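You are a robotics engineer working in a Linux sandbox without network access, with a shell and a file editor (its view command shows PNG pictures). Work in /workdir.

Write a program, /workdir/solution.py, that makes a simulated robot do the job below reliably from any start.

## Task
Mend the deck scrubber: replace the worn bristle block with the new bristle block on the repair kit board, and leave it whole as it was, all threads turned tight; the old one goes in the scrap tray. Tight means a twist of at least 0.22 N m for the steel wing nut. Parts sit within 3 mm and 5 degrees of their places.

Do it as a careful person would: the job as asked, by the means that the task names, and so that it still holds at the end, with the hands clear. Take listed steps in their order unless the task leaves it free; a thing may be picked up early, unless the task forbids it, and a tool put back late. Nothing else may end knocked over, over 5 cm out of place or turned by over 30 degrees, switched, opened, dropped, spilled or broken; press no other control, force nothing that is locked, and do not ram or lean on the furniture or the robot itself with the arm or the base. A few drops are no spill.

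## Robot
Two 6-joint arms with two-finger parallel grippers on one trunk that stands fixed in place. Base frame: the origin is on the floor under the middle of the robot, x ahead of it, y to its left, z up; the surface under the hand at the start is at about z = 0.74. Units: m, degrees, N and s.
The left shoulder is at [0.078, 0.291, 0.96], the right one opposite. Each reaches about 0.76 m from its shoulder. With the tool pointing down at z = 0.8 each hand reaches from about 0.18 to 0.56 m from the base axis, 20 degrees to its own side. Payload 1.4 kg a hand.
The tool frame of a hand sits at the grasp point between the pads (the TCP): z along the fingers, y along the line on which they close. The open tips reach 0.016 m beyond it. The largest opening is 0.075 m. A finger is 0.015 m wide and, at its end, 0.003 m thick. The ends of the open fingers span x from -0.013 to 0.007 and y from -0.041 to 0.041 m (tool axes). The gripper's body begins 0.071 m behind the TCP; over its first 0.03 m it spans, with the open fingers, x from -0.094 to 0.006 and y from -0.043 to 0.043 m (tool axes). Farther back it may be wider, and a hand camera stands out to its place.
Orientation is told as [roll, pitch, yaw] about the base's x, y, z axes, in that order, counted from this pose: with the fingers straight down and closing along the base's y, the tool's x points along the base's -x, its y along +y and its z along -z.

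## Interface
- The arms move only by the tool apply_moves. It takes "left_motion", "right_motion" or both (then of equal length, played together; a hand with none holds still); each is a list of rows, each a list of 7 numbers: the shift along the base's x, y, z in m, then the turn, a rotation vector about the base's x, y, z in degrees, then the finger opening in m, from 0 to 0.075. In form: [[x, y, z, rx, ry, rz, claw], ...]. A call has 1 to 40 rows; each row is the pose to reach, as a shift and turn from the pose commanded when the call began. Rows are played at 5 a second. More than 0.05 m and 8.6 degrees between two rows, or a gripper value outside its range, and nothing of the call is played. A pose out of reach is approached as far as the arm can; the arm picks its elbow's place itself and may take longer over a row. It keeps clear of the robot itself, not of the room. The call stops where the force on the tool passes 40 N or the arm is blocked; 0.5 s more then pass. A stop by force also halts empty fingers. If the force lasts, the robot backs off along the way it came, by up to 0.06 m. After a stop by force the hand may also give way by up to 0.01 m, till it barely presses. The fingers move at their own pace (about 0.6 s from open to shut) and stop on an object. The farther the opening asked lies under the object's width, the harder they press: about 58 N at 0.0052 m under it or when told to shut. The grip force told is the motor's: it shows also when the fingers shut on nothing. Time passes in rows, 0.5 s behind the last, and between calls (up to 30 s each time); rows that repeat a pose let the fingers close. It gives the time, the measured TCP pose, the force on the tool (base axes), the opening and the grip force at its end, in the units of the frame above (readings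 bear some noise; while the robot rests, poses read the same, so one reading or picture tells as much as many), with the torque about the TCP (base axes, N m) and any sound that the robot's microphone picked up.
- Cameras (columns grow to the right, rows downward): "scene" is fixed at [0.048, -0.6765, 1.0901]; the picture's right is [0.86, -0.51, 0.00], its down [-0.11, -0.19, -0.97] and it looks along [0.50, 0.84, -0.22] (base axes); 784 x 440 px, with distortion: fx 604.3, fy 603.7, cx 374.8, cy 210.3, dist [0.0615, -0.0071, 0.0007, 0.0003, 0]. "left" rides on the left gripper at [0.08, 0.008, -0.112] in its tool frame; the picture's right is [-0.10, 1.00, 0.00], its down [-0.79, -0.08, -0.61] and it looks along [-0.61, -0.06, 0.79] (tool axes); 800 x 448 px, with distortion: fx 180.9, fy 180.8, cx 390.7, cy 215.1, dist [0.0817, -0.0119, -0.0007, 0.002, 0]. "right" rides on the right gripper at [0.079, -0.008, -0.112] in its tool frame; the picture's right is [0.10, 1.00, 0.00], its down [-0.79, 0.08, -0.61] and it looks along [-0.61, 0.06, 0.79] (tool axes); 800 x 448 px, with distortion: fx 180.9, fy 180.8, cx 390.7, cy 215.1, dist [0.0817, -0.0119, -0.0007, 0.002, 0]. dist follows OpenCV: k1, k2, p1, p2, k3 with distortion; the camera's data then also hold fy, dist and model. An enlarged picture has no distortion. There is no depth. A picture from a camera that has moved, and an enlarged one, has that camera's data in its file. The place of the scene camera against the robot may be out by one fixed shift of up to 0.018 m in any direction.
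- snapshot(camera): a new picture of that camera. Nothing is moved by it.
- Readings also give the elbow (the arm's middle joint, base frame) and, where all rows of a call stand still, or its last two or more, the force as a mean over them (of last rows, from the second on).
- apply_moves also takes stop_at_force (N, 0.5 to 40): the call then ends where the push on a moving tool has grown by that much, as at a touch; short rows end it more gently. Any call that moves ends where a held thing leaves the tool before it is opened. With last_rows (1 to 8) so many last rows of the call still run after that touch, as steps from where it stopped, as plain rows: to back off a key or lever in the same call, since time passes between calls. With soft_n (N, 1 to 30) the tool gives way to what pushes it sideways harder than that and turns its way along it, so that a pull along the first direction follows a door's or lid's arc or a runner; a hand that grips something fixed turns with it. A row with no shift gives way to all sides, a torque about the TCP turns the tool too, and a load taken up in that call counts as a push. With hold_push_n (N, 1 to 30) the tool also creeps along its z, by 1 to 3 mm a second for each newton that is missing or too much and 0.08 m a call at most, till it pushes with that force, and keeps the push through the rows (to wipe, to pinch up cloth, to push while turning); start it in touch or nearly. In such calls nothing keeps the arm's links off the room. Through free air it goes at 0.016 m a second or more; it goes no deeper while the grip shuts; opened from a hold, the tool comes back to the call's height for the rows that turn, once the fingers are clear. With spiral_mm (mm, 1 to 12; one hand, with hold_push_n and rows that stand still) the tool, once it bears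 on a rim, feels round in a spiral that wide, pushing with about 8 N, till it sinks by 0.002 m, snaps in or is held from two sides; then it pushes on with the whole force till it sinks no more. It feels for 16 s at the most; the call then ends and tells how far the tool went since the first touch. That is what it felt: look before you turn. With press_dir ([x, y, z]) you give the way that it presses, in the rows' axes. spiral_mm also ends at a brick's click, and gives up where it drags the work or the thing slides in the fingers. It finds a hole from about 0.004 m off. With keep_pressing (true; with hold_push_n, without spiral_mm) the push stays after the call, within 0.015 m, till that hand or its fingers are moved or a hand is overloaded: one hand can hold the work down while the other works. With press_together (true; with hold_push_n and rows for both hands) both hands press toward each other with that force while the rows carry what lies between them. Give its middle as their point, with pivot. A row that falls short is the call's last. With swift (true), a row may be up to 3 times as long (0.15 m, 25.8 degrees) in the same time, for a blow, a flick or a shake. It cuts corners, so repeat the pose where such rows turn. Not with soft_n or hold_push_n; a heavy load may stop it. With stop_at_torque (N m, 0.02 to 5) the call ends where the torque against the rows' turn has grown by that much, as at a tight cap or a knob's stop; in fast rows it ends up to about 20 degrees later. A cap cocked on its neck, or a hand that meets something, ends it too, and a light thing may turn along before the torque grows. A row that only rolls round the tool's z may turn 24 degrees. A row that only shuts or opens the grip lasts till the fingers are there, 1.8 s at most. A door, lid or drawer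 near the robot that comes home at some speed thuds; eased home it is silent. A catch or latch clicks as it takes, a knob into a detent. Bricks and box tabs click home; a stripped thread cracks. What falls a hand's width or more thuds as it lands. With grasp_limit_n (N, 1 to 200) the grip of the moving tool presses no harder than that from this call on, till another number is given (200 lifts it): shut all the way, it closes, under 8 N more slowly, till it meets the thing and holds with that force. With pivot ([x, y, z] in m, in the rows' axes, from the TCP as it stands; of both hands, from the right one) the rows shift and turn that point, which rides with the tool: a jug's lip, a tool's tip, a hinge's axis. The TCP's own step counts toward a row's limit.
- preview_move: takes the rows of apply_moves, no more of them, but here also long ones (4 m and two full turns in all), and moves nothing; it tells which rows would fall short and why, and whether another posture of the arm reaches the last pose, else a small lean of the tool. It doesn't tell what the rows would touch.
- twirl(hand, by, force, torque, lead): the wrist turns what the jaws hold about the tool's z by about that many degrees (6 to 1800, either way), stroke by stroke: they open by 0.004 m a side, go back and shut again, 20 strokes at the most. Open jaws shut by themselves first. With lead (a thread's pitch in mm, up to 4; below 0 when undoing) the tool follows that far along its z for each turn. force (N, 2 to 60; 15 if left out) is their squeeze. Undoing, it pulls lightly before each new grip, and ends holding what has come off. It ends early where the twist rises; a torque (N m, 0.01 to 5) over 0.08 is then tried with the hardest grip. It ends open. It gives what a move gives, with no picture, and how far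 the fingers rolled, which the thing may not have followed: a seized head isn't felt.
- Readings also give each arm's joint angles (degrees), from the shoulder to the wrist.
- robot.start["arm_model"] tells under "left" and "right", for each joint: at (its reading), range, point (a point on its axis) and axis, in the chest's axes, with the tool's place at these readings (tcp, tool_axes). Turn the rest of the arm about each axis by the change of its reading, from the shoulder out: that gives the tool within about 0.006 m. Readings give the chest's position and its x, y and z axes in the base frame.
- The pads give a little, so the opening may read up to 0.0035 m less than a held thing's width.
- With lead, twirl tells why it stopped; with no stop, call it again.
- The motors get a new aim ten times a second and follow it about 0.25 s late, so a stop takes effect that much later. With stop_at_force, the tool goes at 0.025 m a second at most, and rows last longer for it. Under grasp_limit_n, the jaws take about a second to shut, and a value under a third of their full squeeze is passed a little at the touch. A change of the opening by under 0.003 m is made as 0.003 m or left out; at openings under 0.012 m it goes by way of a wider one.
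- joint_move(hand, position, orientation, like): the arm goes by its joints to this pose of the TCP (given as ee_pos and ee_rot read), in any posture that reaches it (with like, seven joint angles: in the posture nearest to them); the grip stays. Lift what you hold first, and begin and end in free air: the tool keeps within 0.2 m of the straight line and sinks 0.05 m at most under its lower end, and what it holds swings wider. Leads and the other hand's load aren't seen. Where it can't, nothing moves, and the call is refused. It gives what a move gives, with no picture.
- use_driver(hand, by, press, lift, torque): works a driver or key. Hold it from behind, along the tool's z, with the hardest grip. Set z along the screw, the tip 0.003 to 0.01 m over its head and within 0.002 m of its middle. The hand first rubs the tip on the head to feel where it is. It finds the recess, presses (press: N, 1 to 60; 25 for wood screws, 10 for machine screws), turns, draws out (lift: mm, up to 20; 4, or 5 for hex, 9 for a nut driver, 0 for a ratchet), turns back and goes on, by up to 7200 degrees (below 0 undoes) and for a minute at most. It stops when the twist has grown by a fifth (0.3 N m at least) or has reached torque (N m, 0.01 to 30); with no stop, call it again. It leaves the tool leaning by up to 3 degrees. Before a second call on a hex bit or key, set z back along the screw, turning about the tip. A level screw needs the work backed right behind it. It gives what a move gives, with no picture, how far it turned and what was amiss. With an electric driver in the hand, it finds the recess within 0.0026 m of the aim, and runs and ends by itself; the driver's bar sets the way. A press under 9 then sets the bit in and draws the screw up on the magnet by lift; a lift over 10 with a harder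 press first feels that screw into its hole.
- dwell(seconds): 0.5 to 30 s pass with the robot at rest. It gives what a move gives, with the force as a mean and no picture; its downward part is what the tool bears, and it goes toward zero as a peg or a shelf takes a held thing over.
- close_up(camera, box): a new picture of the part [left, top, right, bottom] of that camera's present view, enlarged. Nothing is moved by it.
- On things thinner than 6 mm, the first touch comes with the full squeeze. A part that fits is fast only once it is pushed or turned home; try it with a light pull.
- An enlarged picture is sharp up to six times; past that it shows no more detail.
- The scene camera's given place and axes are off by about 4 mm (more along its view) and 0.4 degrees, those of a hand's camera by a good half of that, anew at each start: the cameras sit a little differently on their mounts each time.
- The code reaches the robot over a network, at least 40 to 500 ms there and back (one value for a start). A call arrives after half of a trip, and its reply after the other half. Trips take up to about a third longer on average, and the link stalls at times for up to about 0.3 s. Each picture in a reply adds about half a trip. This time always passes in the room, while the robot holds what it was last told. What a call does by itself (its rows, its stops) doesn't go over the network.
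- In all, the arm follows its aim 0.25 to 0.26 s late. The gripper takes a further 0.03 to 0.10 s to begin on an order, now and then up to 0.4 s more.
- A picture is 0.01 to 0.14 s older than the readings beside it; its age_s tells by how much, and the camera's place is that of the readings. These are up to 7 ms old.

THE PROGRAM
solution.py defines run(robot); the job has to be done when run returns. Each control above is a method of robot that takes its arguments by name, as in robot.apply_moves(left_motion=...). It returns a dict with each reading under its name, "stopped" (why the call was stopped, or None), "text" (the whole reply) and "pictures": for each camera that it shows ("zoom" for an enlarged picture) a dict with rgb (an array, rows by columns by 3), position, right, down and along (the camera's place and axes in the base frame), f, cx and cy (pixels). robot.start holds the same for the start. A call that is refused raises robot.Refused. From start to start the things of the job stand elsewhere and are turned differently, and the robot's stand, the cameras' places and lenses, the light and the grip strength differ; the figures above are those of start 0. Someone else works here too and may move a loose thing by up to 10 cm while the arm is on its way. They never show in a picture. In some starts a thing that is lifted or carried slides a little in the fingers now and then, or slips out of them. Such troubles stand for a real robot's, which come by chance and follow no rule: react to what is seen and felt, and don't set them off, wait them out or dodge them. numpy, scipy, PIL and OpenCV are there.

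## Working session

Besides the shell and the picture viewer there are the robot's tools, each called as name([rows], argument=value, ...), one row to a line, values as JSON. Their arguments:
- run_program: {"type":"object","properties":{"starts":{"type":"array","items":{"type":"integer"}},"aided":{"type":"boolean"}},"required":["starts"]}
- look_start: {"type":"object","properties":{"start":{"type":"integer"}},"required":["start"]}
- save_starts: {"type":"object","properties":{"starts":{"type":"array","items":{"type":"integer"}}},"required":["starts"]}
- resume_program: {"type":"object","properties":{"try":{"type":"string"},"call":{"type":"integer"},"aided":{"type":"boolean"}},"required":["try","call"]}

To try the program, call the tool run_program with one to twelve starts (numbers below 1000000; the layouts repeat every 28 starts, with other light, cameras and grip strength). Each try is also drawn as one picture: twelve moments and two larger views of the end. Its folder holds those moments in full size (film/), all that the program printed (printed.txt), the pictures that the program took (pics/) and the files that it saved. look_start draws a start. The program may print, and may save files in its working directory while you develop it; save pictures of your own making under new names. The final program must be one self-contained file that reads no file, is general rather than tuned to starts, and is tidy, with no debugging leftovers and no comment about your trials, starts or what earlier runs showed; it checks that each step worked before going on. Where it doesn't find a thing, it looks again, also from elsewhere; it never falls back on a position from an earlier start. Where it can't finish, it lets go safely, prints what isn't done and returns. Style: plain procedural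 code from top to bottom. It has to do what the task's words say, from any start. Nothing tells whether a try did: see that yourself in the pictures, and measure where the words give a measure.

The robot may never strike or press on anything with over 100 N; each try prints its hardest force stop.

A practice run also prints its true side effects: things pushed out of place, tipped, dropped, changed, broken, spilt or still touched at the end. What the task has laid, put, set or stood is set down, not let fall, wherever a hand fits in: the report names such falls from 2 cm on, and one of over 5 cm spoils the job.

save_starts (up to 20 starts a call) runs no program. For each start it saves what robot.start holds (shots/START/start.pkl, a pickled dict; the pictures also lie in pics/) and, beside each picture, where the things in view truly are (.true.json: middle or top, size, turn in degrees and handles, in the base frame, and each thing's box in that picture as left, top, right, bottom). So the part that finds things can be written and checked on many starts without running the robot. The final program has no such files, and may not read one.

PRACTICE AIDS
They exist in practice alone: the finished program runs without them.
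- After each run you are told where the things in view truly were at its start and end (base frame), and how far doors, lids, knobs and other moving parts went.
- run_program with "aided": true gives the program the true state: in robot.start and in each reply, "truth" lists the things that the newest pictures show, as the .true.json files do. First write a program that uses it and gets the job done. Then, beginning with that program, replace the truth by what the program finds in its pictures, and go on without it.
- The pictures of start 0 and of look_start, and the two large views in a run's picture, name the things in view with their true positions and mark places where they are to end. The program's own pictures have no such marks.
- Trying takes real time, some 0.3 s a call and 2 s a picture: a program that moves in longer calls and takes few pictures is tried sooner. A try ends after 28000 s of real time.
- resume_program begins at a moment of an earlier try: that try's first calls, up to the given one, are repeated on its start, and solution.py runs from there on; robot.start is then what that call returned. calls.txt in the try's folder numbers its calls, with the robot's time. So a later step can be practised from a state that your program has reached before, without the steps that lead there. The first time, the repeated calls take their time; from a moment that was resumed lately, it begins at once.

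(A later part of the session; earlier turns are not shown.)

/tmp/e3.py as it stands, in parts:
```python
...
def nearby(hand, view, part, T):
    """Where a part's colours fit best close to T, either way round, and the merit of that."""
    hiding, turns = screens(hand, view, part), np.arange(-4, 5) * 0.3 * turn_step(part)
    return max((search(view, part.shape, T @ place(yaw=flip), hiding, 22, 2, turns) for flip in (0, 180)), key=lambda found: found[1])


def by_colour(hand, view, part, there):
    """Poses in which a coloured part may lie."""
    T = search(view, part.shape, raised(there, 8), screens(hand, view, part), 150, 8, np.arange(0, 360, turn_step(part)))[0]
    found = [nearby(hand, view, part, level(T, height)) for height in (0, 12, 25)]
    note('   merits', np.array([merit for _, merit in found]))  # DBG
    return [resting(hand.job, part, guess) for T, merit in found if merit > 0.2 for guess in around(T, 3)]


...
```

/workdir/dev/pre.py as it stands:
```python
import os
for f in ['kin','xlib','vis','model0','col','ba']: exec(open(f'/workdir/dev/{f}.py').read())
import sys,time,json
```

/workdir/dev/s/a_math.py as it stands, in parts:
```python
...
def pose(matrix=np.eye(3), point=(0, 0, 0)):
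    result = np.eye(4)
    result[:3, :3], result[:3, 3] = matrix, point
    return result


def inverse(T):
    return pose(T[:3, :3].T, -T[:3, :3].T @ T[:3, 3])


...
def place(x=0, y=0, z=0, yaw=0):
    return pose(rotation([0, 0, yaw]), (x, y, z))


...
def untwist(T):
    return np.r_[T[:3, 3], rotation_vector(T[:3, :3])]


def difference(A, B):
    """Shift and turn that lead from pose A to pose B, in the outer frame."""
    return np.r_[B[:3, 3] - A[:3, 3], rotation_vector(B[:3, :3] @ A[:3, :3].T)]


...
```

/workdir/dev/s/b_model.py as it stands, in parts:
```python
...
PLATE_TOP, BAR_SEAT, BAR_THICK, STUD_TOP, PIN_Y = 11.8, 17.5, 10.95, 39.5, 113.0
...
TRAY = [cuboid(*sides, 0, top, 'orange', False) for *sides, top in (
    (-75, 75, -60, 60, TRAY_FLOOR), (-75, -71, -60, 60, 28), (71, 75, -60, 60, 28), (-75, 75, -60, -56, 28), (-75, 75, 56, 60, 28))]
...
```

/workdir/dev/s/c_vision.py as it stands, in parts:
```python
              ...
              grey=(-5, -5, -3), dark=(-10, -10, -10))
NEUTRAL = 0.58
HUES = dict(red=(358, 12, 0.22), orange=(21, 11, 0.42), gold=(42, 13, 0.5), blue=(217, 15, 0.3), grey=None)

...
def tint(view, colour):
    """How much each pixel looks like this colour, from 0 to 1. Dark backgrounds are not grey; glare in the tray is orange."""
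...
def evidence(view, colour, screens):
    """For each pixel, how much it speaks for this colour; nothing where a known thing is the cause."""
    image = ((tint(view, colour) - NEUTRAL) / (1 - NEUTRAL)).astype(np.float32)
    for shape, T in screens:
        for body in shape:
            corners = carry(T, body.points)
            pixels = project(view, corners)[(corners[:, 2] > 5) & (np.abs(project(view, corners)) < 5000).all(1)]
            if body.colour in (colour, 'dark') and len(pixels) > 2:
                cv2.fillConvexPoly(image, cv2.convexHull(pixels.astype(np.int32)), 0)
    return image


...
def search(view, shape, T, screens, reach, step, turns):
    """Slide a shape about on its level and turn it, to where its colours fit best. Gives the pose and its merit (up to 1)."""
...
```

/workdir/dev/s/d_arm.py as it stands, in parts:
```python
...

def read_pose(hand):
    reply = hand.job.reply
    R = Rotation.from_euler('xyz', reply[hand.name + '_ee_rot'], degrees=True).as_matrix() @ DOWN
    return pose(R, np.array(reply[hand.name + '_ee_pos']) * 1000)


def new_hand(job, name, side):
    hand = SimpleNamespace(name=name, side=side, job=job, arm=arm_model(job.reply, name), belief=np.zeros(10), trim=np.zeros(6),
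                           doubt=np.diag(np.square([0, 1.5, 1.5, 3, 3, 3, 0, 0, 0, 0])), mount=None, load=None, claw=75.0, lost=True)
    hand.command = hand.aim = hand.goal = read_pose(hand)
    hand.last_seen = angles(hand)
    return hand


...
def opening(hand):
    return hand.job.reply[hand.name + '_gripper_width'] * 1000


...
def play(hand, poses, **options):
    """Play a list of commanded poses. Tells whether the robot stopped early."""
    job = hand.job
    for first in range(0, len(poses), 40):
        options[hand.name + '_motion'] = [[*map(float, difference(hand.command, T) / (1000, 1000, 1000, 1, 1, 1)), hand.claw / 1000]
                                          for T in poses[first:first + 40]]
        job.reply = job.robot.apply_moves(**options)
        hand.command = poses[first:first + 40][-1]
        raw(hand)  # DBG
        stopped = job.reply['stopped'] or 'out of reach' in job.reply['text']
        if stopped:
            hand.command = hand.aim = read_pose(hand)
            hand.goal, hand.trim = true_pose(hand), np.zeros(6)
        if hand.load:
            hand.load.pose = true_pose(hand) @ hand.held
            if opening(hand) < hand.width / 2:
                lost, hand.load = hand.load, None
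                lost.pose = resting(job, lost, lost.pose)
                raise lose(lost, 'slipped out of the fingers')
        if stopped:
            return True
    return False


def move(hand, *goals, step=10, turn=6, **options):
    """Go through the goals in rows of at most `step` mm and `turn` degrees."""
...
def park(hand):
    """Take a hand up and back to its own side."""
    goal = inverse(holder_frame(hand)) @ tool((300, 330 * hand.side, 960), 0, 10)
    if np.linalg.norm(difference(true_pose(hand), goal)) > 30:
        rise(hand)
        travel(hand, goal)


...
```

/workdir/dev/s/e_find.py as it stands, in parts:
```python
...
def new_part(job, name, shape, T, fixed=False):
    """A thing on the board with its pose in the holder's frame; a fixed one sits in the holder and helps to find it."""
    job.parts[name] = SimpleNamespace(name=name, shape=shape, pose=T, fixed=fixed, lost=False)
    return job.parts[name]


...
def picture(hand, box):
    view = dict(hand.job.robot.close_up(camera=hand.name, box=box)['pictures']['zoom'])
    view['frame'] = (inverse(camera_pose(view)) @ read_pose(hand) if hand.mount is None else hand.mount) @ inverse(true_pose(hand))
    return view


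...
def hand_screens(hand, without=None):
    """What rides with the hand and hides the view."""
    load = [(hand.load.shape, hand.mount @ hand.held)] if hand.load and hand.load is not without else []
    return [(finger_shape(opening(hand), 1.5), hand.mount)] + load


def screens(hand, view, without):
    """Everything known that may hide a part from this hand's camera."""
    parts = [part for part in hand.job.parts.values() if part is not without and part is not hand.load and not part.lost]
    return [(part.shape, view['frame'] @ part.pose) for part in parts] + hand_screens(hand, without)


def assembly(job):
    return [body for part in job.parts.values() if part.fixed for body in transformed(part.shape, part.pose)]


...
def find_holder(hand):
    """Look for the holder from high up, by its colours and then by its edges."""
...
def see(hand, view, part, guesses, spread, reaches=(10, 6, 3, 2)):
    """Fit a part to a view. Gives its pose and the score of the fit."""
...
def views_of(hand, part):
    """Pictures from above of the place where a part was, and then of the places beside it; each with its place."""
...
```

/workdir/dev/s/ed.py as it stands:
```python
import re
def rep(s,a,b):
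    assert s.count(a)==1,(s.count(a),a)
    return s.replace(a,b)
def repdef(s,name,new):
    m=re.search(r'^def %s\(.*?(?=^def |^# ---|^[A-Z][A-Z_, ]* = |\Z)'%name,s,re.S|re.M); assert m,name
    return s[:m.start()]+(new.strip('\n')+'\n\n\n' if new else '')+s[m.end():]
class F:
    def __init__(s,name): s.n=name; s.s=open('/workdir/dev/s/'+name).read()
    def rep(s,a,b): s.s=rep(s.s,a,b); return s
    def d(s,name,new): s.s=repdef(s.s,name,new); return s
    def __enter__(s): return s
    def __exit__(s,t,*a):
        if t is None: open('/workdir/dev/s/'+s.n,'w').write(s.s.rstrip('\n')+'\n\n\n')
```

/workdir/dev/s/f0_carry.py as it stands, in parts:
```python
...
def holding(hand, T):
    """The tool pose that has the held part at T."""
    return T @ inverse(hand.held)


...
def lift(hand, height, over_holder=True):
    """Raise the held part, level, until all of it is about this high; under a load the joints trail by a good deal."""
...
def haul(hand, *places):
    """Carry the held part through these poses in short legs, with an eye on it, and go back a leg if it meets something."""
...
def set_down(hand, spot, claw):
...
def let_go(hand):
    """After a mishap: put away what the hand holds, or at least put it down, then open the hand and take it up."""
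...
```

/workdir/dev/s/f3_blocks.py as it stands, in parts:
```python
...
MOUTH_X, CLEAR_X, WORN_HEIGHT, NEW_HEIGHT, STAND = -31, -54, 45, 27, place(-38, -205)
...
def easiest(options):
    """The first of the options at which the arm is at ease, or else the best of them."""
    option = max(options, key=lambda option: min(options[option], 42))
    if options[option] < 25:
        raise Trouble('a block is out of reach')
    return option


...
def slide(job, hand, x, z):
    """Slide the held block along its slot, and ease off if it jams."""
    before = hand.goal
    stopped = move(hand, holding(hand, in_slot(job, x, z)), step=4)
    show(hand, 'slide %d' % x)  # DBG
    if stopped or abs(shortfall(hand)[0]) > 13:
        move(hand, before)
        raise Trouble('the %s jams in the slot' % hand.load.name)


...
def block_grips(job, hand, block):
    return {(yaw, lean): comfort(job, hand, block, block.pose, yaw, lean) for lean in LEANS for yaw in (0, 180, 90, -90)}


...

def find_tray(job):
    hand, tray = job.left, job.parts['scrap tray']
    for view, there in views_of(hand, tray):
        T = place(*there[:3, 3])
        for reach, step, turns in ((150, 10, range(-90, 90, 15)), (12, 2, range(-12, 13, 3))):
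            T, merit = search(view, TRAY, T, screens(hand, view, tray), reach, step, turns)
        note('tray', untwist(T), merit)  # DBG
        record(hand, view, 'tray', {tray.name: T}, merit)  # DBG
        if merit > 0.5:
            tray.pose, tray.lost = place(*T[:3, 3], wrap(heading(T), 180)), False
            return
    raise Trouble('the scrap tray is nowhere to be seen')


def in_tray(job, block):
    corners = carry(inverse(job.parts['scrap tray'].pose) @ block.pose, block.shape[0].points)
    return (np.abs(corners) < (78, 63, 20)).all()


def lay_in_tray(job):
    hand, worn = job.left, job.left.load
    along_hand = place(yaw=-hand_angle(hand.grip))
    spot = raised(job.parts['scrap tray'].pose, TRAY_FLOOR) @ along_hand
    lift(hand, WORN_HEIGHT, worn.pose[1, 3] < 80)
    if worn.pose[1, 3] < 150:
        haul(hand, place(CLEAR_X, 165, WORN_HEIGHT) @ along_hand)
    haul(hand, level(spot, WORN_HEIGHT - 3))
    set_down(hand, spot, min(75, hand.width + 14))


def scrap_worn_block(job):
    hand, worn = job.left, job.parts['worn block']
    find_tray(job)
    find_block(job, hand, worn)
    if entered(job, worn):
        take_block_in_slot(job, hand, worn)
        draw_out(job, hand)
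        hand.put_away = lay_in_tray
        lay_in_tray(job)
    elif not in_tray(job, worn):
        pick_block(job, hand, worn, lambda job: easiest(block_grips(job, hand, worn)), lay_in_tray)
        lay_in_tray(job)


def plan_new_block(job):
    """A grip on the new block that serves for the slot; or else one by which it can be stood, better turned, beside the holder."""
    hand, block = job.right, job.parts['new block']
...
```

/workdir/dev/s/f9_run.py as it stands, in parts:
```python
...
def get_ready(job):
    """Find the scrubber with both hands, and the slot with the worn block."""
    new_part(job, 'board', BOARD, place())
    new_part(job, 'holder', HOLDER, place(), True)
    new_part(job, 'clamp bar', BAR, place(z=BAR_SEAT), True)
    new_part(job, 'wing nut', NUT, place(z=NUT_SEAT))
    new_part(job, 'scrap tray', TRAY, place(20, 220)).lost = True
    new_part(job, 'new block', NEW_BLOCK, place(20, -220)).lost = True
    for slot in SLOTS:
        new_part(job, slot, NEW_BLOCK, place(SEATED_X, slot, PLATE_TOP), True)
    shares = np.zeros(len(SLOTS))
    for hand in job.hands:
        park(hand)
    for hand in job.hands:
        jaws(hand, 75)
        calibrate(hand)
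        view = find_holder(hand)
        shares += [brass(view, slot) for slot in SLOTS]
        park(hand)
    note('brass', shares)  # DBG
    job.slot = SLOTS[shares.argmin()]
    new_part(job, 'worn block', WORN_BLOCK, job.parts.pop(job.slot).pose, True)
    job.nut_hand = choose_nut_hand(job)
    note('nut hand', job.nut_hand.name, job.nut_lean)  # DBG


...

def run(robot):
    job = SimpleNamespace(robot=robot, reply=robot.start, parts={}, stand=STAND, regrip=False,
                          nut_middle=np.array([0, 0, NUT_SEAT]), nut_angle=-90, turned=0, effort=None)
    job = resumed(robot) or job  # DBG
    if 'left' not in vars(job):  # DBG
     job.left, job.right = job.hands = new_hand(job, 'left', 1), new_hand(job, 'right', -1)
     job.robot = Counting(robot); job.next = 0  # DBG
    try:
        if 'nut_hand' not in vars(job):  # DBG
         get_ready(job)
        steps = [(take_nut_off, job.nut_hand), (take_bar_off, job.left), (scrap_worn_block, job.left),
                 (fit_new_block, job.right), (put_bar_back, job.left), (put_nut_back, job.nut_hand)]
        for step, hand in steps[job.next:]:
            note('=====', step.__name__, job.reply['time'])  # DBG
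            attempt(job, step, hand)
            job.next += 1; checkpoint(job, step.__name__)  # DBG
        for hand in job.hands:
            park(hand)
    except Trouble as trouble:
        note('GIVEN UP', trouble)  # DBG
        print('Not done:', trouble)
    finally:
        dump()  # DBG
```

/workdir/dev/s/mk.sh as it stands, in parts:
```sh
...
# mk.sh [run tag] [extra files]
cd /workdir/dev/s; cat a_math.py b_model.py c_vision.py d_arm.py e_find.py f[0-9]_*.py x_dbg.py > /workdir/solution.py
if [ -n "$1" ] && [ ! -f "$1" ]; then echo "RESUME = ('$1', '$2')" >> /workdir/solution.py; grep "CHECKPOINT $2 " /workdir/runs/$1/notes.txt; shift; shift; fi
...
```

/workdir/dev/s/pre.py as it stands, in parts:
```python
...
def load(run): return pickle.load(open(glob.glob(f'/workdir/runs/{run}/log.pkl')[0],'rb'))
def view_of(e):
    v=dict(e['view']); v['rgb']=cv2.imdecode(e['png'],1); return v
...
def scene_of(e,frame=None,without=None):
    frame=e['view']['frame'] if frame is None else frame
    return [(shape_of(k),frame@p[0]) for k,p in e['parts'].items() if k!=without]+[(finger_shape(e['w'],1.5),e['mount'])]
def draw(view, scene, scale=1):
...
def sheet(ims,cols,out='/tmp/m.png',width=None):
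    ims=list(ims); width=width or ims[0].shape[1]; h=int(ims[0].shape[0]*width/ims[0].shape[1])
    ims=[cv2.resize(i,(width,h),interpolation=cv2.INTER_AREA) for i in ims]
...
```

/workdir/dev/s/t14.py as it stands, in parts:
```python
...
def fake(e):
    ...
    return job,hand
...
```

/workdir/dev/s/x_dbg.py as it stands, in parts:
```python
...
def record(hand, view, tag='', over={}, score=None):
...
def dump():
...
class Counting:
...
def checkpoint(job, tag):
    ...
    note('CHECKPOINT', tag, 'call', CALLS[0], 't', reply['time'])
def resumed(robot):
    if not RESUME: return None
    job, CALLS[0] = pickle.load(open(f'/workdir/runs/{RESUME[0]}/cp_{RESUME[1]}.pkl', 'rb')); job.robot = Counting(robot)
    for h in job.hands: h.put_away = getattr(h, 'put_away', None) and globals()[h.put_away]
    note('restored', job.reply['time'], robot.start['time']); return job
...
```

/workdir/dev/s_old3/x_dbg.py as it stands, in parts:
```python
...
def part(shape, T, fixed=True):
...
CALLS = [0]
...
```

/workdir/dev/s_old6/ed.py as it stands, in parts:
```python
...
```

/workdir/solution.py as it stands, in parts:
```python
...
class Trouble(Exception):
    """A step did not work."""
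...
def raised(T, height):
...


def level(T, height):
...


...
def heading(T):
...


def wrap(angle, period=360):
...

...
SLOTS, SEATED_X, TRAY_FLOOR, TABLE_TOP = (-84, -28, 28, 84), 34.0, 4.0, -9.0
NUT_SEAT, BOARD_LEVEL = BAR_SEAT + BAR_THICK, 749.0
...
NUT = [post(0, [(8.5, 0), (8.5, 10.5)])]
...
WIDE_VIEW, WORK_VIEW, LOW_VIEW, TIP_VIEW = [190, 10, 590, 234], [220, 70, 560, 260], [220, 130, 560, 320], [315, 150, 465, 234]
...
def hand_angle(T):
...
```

View /tmp/m.png

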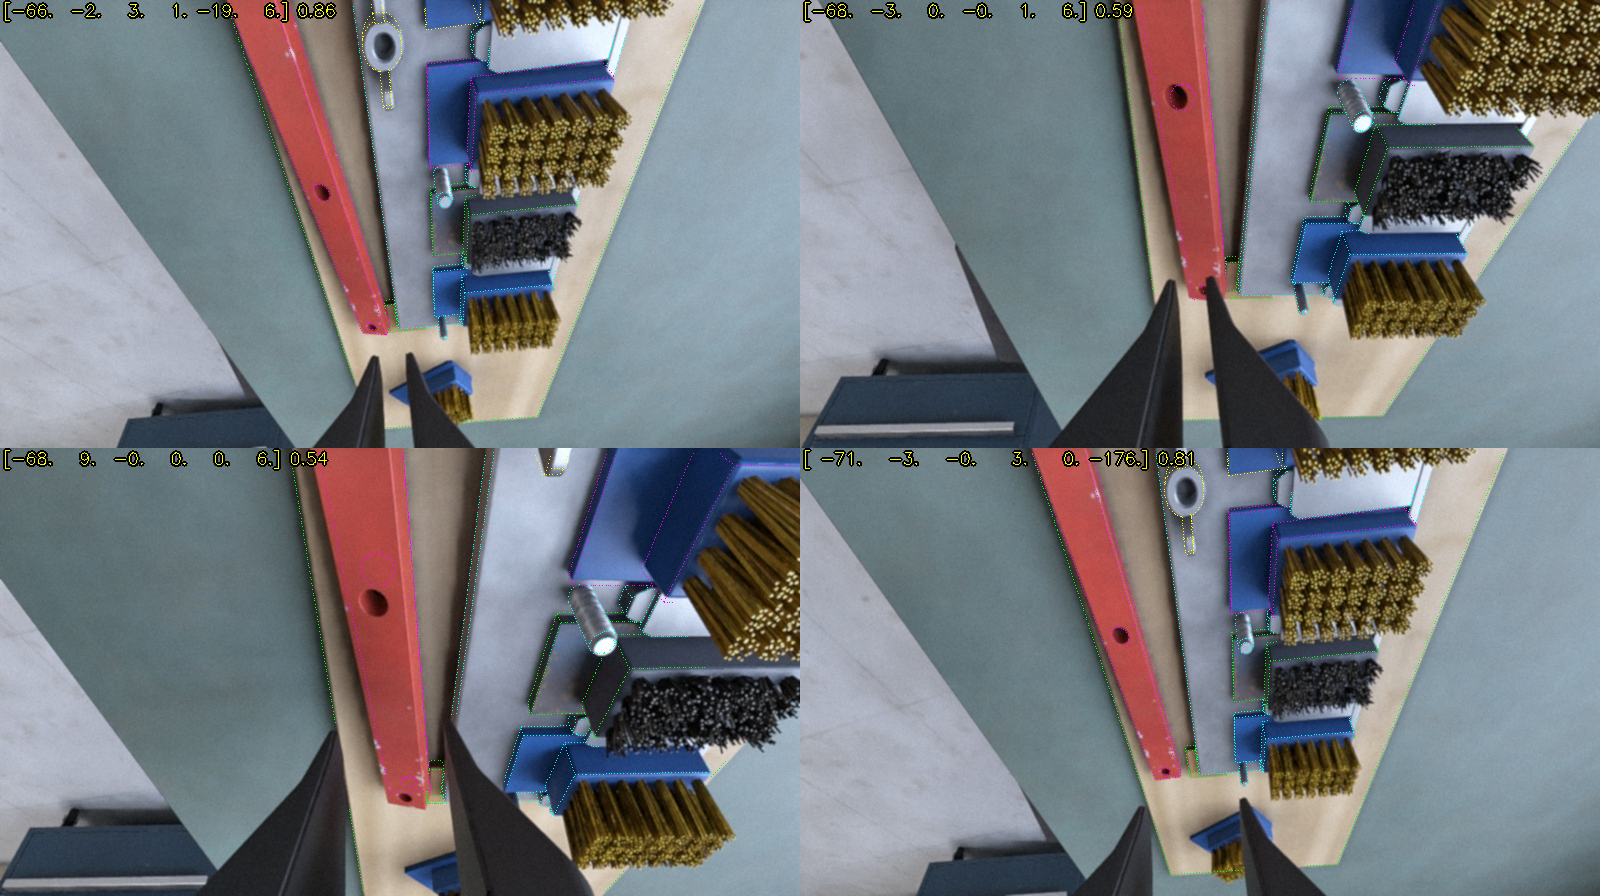

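```bash
cd /workdir/dev/s; cat > t15.py <<'EOF'
exec(open('/workdir/dev/s/t14.py').read())
note=lambda *a:None
ims=[]
for d in sorted(glob.glob('/workdir/runs/037_*'))+sorted(glob.glob('/workdir/runs/036_*')):
    if not os.path.exists(d+'/log.pkl') if (os:=__import__('os')) else 0: continue
    log=pickle.load(open(d+'/log.pkl','rb')); out=[d[-11:]]
    for hn in ('left','right'):
        e=[e for e in log if e['hand']==hn][0]; job,hand=fake(e); v=view_of(e)
        T=place(40,-30,0,25)
        for reach, step, turns in ((200, 10, range(-90, 91, 6)), (15, 3, range(-8, 9, 2))):
            T, merit = search(v, assembly(job), T, hand_screens(hand), reach, step, turns)
        out.append('H %s %.2f'%(untwist(T)[[0,1,5]].round(),merit))
    for e in [e for e in log if e['tag']=='tray'][:1]:
        job,hand=fake(e); v=view_of(e); T=place(20,220); tray=job.parts['scrap tray']
        for reach, step, turns in ((150, 10, range(-90, 90, 15)), (12, 2, range(-12, 13, 3))):
            T, merit = search(v, TRAY, T, screens(hand, v, tray), reach, step, turns)
        out.append('T %s %.2f'%(untwist(T)[[0,1,5]].round(),merit))
    es=[e for e in log if e['tag']=='new block']
    for e in es[:1]:
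        job,hand=fake(e); v=view_of(e); part=job.parts['new block']; ref=part.pose; part.pose=place(20,-220); part.lost=True
        ms=[]; note=lambda *a: ms.append(a[1]) if 'merits' in a[0] else None
        guesses=[part.pose,*[place(x,-28,PLATE_TOP) for x in range(MOUTH_X,38,6)],*by_colour(hand,v,part,place(20,-220))]
        T,score=see(hand,v,part,guesses,(4,4,0.5,1,1,4),(8,5,3,2))
        out.append('N %s %.2f %s'%(difference(ref,T)[[0,1,2,5]].round(),score,ms[0]))
    for e in es[1:3]:
        job,hand=fake(e); v=view_of(e); part=job.parts['new block']
        if e['load']: continue
        T,merit=nearby(hand,v,part,place(8,-5)@part.pose@place(yaw=5))
        out.append('n %s %.2f'%(difference(part.pose,T)[[0,1,5]].round(),merit))
    print(*out,flush=True)
EOF
python3 t15.py
```

```text
037_start12 H [ 0.  0. -1.] 0.06 H [ 0.  3. -1.] 0.19 T [ 22. 236.   0.] 0.93 N [ 1. -0. -1. -0.] 0.68 [0.42 0.27 0.12] n [ 2. -1.  5.] 0.54 n [ 2. -1.  5.] 0.50
037_start14 H [0. 0. 1.] 0.06 H [-3.  3. -1.] 0.09 T [ 18. 238.  -3.] 0.93 N [ 2. -0. -3.  0.] 0.62 [0.27 0.13 0.01] n [2. 3. 5.] 0.20 n [2. 1. 5.] 0.18
037_start15 H [ 255. -245.  -17.] 0.00 H [ 0.  3. -1.] 0.17 T [ 24. 240.   0.] 0.87 N [ 2. -0. -2.  0.] 0.65 [0.32 0.16 0.04] n [ 0.  1. -1.] 0.34 n [ 2.  1. -1.] 0.32
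037_start17 H [-117.  152.   73.] 0.01 H [  7. 173.  -3.] -0.00
037_start19 H [0. 0. 1.] 0.12 H [0. 0. 1.] 0.25
037_start20 H [-125.  165.   85.] 0.00 H [  0. 116.   1.] 0.19 T [ 32. 236.   0.] 0.90 N [ 0.  0. -0.  0.] 0.59 [0.36 0.25 0.09] n [ 0. -5. -1.] 0.55 n [ 0. -1. -1.] 0.54
037_start21 H [ 0. -6.  1.] 0.12 H [-3.  3. -1.] 0.14 T [ 18. 238.  -3.] 0.92 N [-1.  0.  0.  0.] 0.53 [0.42 0.24 0.08] n [ 0.  1. -1.] 0.50 n [ 4. -1. -1.] 0.52
037_start24 H [-107.  165.   65.] 0.02 H [ -6. 110.   5.] 0.13 T [ 30. 242.  -3.] 0.82 N [ 0.  0. -0.  0.] 0.67 [0.39 0.22 0.06] n [ 0. -3. -1.] 0.39 n [ 2. -1. -1.] 0.38
/037_start3 H [-125.   92.  111.] 0.00 H [  1. 116.   1.] 0.17 T [ 30. 238.   0.] 0.84 N [-0.  0.  1.  0.] 0.66 [0.54 0.34 0.17] n [ 2. -1. -1.] 0.47 n [ 0. -1. -1.] 0.55
/037_start4 H [-116.  172.   63.] 0.00 H [ -3. 113.   3.] 0.14 T [ 34. 236.   0.] 0.87 N [ 0. -0. -0. -0.] 0.60 [0.39 0.23 0.04] n [ 4. -1.  5.] 0.43 n [ 2. -3. -1.] 0.51
/037_start5 H [-135.  125.   97.] -0.01 H [  1. 116.  -1.] 0.12 T [ 28. 238.   0.] 0.88 N [-0.  0.  1.  0.] 0.62 [0.48 0.31 0.16] n [ 2. -3. -1.] 0.45 n [ 2. -3. -1.] 0.46
/037_start6 H [3. 0. 3.] 0.06 H [-3.  3. -1.] 0.18 T [ 16. 238.   0.] 0.93 N [ 1. -0. -1.  0.] 0.60 [0.36 0.26 0.06] n [ 0. -1. -1.] 0.44 n [ 2. -1. -1.] 0.42
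/036_start1 H [-146. -229.   67.] 0.05 H [ 0.  3. -1.] 0.15 T [ 24. 238.   0.] 0.89 N [ 1.  0. -2. -0.] 0.99 [0.33 0.26 0.18] n [ 0.  1. -1.] 0.53 n [ 30. -17.  -1.] 0.13
036_start20 H [-122.  165.   71.] -0.00 H [  0. 113.   1.] 0.19 T [ 32. 238.   0.] 0.88 N [ 0.  0. -1. -0.] 0.60 [0.38 0.21 0.07] n [ 0. -1. -1.] 0.50 n [ 0. -3. -1.] 0.53
/036_start3 H [-125.   92.  111.] 0.00 H [ -2. 116.   1.] 0.19 T [ 28. 238.   0.] 0.85 N [ 0. -0. -0. -0.] 0.66 [0.52 0.34 0.2 ] n [28. 17. 17.] 0.13 n [ 2. -1. -1.] 0.48Traceback (most recent call last):
  File "/workdir/dev/s/t15.py", line 8, in <module>
    e=[e for e in log if e['hand']==hn][0]; job,hand=fake(e); v=view_of(e)
      ~~~~~~~~~~~~~~~~~~~~~~~~~~~~~~~~~^^^
IndexError: list index out of range
```

```bash
cd /workdir/dev/s; cat > /tmp/e5.py <<'EOF'
exec(open('/workdir/dev/s/ed.py').read())
with F('c_vision.py') as f:
    f.rep("    image = ((tint(view, colour) - NEUTRAL) / (1 - NEUTRAL))","    neutral = 0.58 if colour == 'red' else 0.4\n    image = ((tint(view, colour) - neutral) / (1 - neutral))")
    f.rep("NEUTRAL = 0.58\n","")
EOF
python3 /tmp/e5.py; sed -i "s/+sorted(glob.glob('\/workdir\/runs\/036_\*'))//" t15.py; python3 t15.py; grep -h "^holder" /workdir/runs/037_start{17,20,24}/notes.txt
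```

```text
037_start12 H [ 0.  0. -1.] 0.32 H [ 0.  3. -1.] 0.42 T [ 22. 236.   0.] 0.95 N [ 1. -0. -1. -0.] 0.68 [0.6  0.48 0.38] n [ 2. -1.  5.] 0.67 n [ 2. -1.  5.] 0.65
037_start14 H [0. 0. 1.] 0.32 H [-3.  3. -1.] 0.35 T [ 18. 238.  -3.] 0.95 N [ 2. -0. -3.  0.] 0.63 [0.49 0.39 0.3 ] n [2. 3. 5.] 0.44 n [2. 1. 5.] 0.43
037_start15 H [0. 0. 1.] 0.35 H [ 0.  3. -1.] 0.41 T [ 24. 240.   0.] 0.91 N [ 2. -0. -2. -0.] 0.65 [0.52 0.42 0.32] n [ 0.  1. -1.] 0.54 n [ 2.  1. -1.] 0.52
037_start17 H [ 0. -4. -1.] 0.37 H [-3.  0.  1.] 0.61
037_start19 H [0. 0. 1.] 0.38 H [0. 0. 1.] 0.46
037_start20 H [ 3. -4.  1.] 0.43 H [0. 0. 1.] 0.51 T [ 32. 236.   0.] 0.91 N [ 0.  0. -0.  0.] 0.71 [0.53 0.43 0.34] n [ 0. -5. -1.] 0.69 n [ 0. -1. -1.] 0.67
037_start21 H [ 0. -6.  1.] 0.37 H [-3.  3. -1.] 0.37 T [ 18. 240.  -3.] 0.94 N [-0.  0.  0.  0.] 0.54 [0.58 0.47 0.35] n [ 2.  1. -7.] 0.64 n [ 4. -1. -1.] 0.66
037_start24 H [ 0. -1. -1.] 0.38 H [0. 0. 1.] 0.41 T [ 30. 236.   3.] 0.83 N [ 0.  0. -0.  0.] 0.67 [0.57 0.46 0.34] n [-2. -9. -1.] 0.55 n [ 2. -1. -1.] 0.56
/037_start3 H [3. 0. 1.] 0.34 H [ 0. -3.  1.] 0.57 T [ 30. 238.   0.] 0.88 N [-0.  0.  1.  0.] 0.66 [0.67 0.54 0.42] n [ 2. -1. -1.] 0.63 n [ 0. -1. -1.] 0.69
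/037_start4 H [ 0. -4. -1.] 0.40 H [0. 0. 3.] 0.48 T [ 34. 236.   0.] 0.89 N [ 0. -0. -0. -0.] 0.60 [0.57 0.46 0.33] n [ 4. -1.  5.] 0.60 n [ 2. -3. -1.] 0.66
/037_start5 H [ 0. -1. -1.] 0.38 H [0. 0. 1.] 0.65 T [ 28. 238.   0.] 0.92 N [-0.  0.  1.  0.] 0.62 [0.62 0.49 0.39] n [ 2. -3. -1.] 0.62 n [ 2. -3. -1.] 0.62
/037_start6 H [-3.  0. -3.] 0.31 H [-3.  3. -1.] 0.41 T [ 16. 240.  -3.] 0.93 N [ 1. -0. -1.  0.] 0.60 [0.55 0.48 0.34] n [ 0. -1. -1.] 0.61 n [ 2. -1. -1.] 0.59
holder left [440.  30. 749.] 42.0 0.32
holder right [446.  17. 749.] 48.0 0.42
holder left [444.5    7.19 749.  ] 44.0 0.53
holder left [444.   6. 749.] 42.0 0.4
holder right [463.  57. 749.] 42.0 0.46
holder left [437.  27. 749.] 46.0 0.34
holder right [450.  27. 749.] 42.0 0.35
```

```bash
cd /workdir/dev/s; cat > t16.py <<'EOF'
exec(open('/workdir/dev/s/t14.py').read())
note=lambda *a:None
ims=[]
for d in sorted(glob.glob('/workdir/runs/037_*')):
    log=pickle.load(open(d+'/log.pkl','rb')); out=[d[-11:]]
    es=[e for e in log if e['tag']=='worn block' and e['load'] and e['parts']['worn block'][0][1,3]>155]
    for e in es[:1]+es[-1:]:
        job,hand=fake(e); v=view_of(e); tray=job.parts['scrap tray']; T=place(30,20)@tray.pose
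        hand.load=job.parts['worn block']; hand.held=inverse(e['mount'])@v['frame']@hand.load.pose
        for reach, step, turns in ((150, 10, range(-90, 90, 15)), (12, 2, range(-12, 13, 3))):
            T, merit = search(v, TRAY, T, screens(hand, v, tray), reach, step, turns)
        out.append('T %s %.2f'%(difference(tray.pose,T)[[0,1,5]].round(),merit))
        if len(ims)<8: ims.append(draw(v,scene_of(e)))
    print(*out,flush=True)
sheet(ims,4,width=480)
EOF
python3 t16.py
```

```text
037_start12 T [ 4. 20. -3.] 0.63 T [ 12.   6. -93.] 0.81
037_start14 T [-6. 12. -6.] 0.68 T [-20.   6.  -9.] 0.49
037_start15 T [-2. 12. -6.] 0.67 T [ 10.   2. -96.] 0.80
037_start17
037_start19
037_start20 T [-16.   8.   0.] 0.61 T [  8.  -2. -96.] 0.76
037_start21 T [-12.  20.   3.] 0.70 T [  6.   2. -96.] 0.81
037_start24 T [-2.  4. 18.] 0.69 T [-10. -10. -87.] 0.31
/037_start3 T [-6. 10.  9.] 0.64 T [  8.  -4. -96.] 0.76
/037_start4 T [ 2. 10.  3.] 0.60 T [-88.  20.  57.] 0.10
/037_start5 T [-8. 16. -3.] 0.63 T [-18.  -4. -90.] 0.52
/037_start6 T [-8. 20. -3.] 0.75 T [  6.   4. -93.] 0.80
```

View /tmp/m.png

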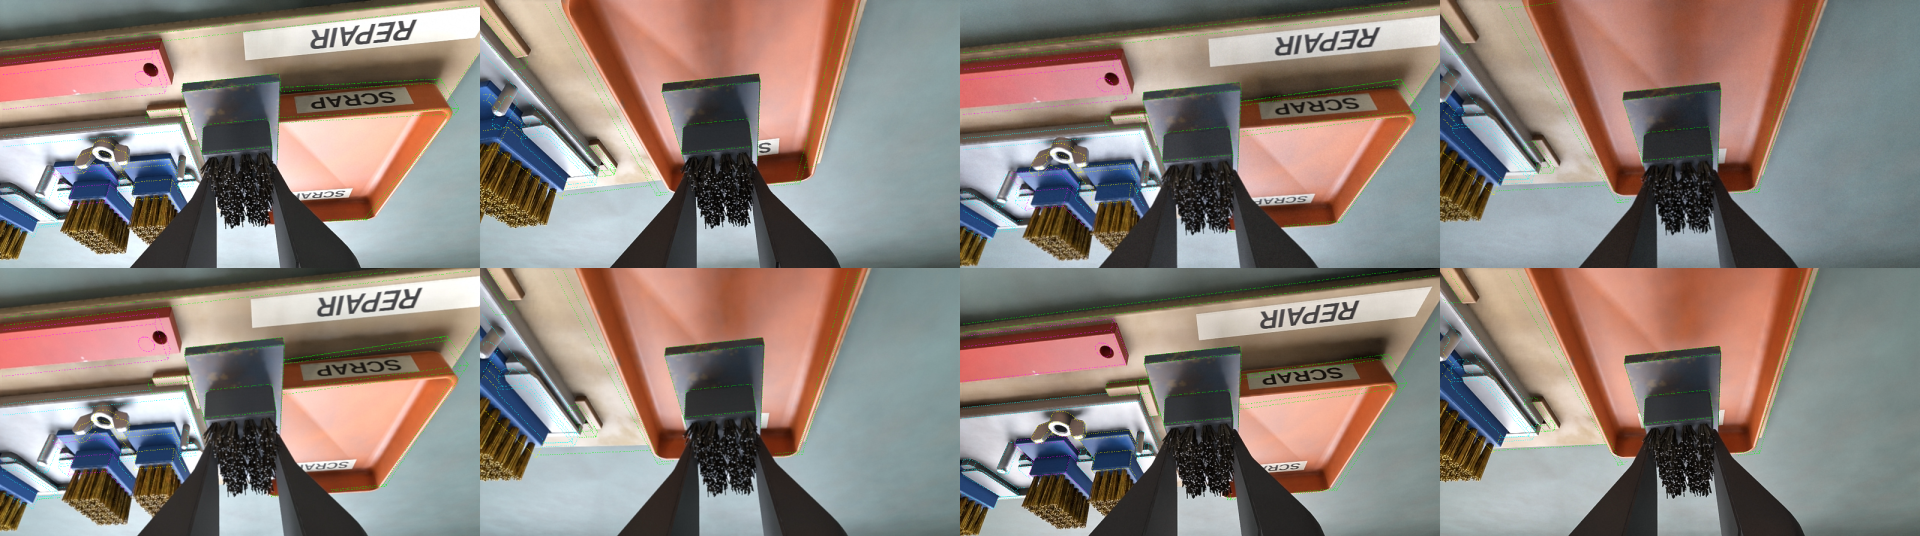

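```bash
cd /workdir/dev/s; cat > /tmp/e6.py <<'EOF'
exec(open('/workdir/dev/s/ed.py').read())
with F('f3_blocks.py') as f:
    f.d('find_tray','''
def see_tray(job, view, T):
    """Where near T the tray shows in a view, and the merit of that."""
    tray = job.parts['scrap tray']
    for reach, step, turns in ((150, 10, range(-90, 90, 15)), (12, 2, range(-12, 13, 3))):
        T, merit = search(view, TRAY, T, screens(job.left, view, tray), reach, step, turns)
    note('tray', untwist(T), merit)  # DBG
    record(job.left, view, 'tray', {tray.name: T}, merit)  # DBG
    return place(*T[:3, 3], wrap(heading(T), 180)), merit


def find_tray(job):
    tray = job.parts['scrap tray']
    for view, there in views_of(job.left, tray):
        T, merit = see_tray(job, view, place(*there[:3, 3]))
        if merit > 0.5:
            tray.pose, tray.lost = T, False
            return
    raise Trouble('the scrap tray is nowhere to be seen')
''')
    f.d('lay_in_tray','''
def lay_in_tray(job):
    hand, worn, tray = job.left, job.left.load, job.parts['scrap tray']
    along_hand = place(yaw=-hand_angle(hand.grip))
    lift(hand, WORN_HEIGHT, worn.pose[1, 3] < 80)
    if worn.pose[1, 3] < 150:
        haul(hand, place(CLEAR_X, 165, WORN_HEIGHT) @ along_hand)
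        T, merit = see_tray(job, picture(hand, WIDE_VIEW), tray.pose)
        if merit > 0.5 and np.linalg.norm(T[:2, 3] - tray.pose[:2, 3]) > 35:
            tray.pose = T
    spot = raised(tray.pose, TRAY_FLOOR) @ along_hand
    haul(hand, level(spot, WORN_HEIGHT - 3))
    set_down(hand, spot, min(75, hand.width + 14))
''')
    f.rep('''lambda job: easiest(block_grips(job, hand, worn)), lay_in_tray)
        lay_in_tray(job)
''','''lambda job: easiest(block_grips(job, hand, worn)), lay_in_tray)
        lay_in_tray(job)
    find_tray(job)
    if not in_tray(job, worn):
        raise Trouble('the worn block is not in the tray')
''')
with F('d_arm.py') as f:
    f.rep('''def read_pose(hand):''','''def ask(job, control, **arguments):
    try:
        return getattr(job.robot, control)(**arguments)
    except job.robot.Refused as refusal:
        raise Trouble('the robot refuses: %s' % refusal) from None


def read_pose(hand):''')
    f.rep("job.reply = job.robot.apply_moves(**options)","job.reply = ask(job, 'apply_moves', **options)")
with F('e_find.py') as f:
    f.rep("hand.job.robot.close_up(camera=hand.name, box=box)","ask(hand.job, 'close_up', camera=hand.name, box=box)")
with F('f0_carry.py') as f:
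    f.rep("            before = hand.goal\n            if move(hand, holding(hand, leg)","            before = hand.goal\n            inject(hand)  # DBG\n            if move(hand, holding(hand, leg)")
with F('f9_run.py') as f:
    f.rep('''    new_part(job, 'wing nut', NUT, place(z=NUT_SEAT))''','''    new_part(job, 'wing nut', NUT, place(z=NUT_SEAT))''')
    f.d('attempt','''
def attempt(job, step):
    """Do a step with one hand while the other keeps away. After a mishap, the step starts over from what is then seen."""
    hand = job.right if step is fit_new_block else job.nut_hand if step in (take_nut_off, put_nut_back) else job.left
    for tries_left in range(6, -1, -1):
        try:
            park(job.left if hand is job.right else job.right)
            if hand.lost:
                find_holder(hand)
            return step(job)
        except Trouble as trouble:
            note('TROUBLE', trouble, job.reply['time'])  # DBG
            checkpoint(job, 'trouble%d' % CALLS[0])  # DBG
            let_go(hand)
            if not tries_left:
                raise
''')
    f.d('run','''
def run(robot):
    job = SimpleNamespace(robot=robot, reply=robot.start, parts={}, stand=STAND, regrip=False,
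                          nut_middle=np.array([0, 0, NUT_SEAT]), nut_angle=-90, turned=0, effort=None)
    job.left, job.right = job.hands = new_hand(job, 'left', 1), new_hand(job, 'right', -1)
    steps = [take_nut_off, take_bar_off, scrap_worn_block, fit_new_block, put_bar_back, put_nut_back]
    job = resumed(robot, job); steps = steps[job.next:]  # DBG
    try:
        if not RESUME:  # DBG
         get_ready(job)
        while steps:
            note('=====', steps[0].__name__, job.reply['time'])  # DBG
            attempt(job, steps[0])
            job.next += 1; checkpoint(job, steps[0].__name__)  # DBG
            steps.pop(0)
    except Trouble as trouble:
        note('GIVEN UP', trouble)  # DBG
        print('Not done, because %s: %s.' % (trouble, ', '.join(step.__name__.replace('_', ' ') for step in steps)))
    except Exception: dump(); raise  # DBG
    for hand in job.hands:
        with suppress(Trouble):
            park(hand)
    dump()  # DBG
''')
s=open('/workdir/dev/s/x_dbg.py').read()
s=rep(s,'''def resumed(robot):
    if not RESUME: return None
''','''INJECT = None; DROP = {}
def inject(hand):
    if not INJECT: return
    job = hand.job
    if not DROP:
        rng = np.random.default_rng(int(abs(np.sum(job.robot.start['pictures']['scene']['rgb'][::7, ::7].astype(int)))) + INJECT[0] if 'pictures' in job.robot.start and 'scene' in job.robot.start['pictures'] else INJECT[0])
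        for name, (p, lo, hi) in INJECT[1].items(): DROP[name] = int(rng.integers(lo, hi + 1)) if rng.random() < p else -1
        note('DROP PLAN', DROP)
    name = hand.load.name
    if name in DROP:
        DROP[name] -= 1
        if DROP[name] == -1:
            note('INJECTED DROP', name, untwist(hand.load.pose))
            w = (opening(hand) + 6) / 1000
            job.robot.apply_moves(**{hand.name + '_motion': [[0] * 6 + [w]] * 3})
            job.reply = job.robot.apply_moves(**{hand.name + '_motion': [[0] * 7] * 4})
def resumed(robot, job):
    if not RESUME:
        job.robot = Counting(robot); job.next = 0
        return job
''')
open('/workdir/dev/s/x_dbg.py','w').write(s)
EOF
python3 /tmp/e6.py; ./mk.sh; python3 undef.py /workdir/solution.py; cat n.sh
```

```text
undefined {}
unused ['scene_shot', 'tru']
twice []
#!/bin/bash
# n.sh run [from-regex] [width]
sed -n "/${2:-.}/,\$p" /workdir/runs/$1/notes.txt | grep -v '^      #\|^look\|^see wing\|descend\|^stroke wing\|^see \|merit' | cut -c1-${3:-190}
```

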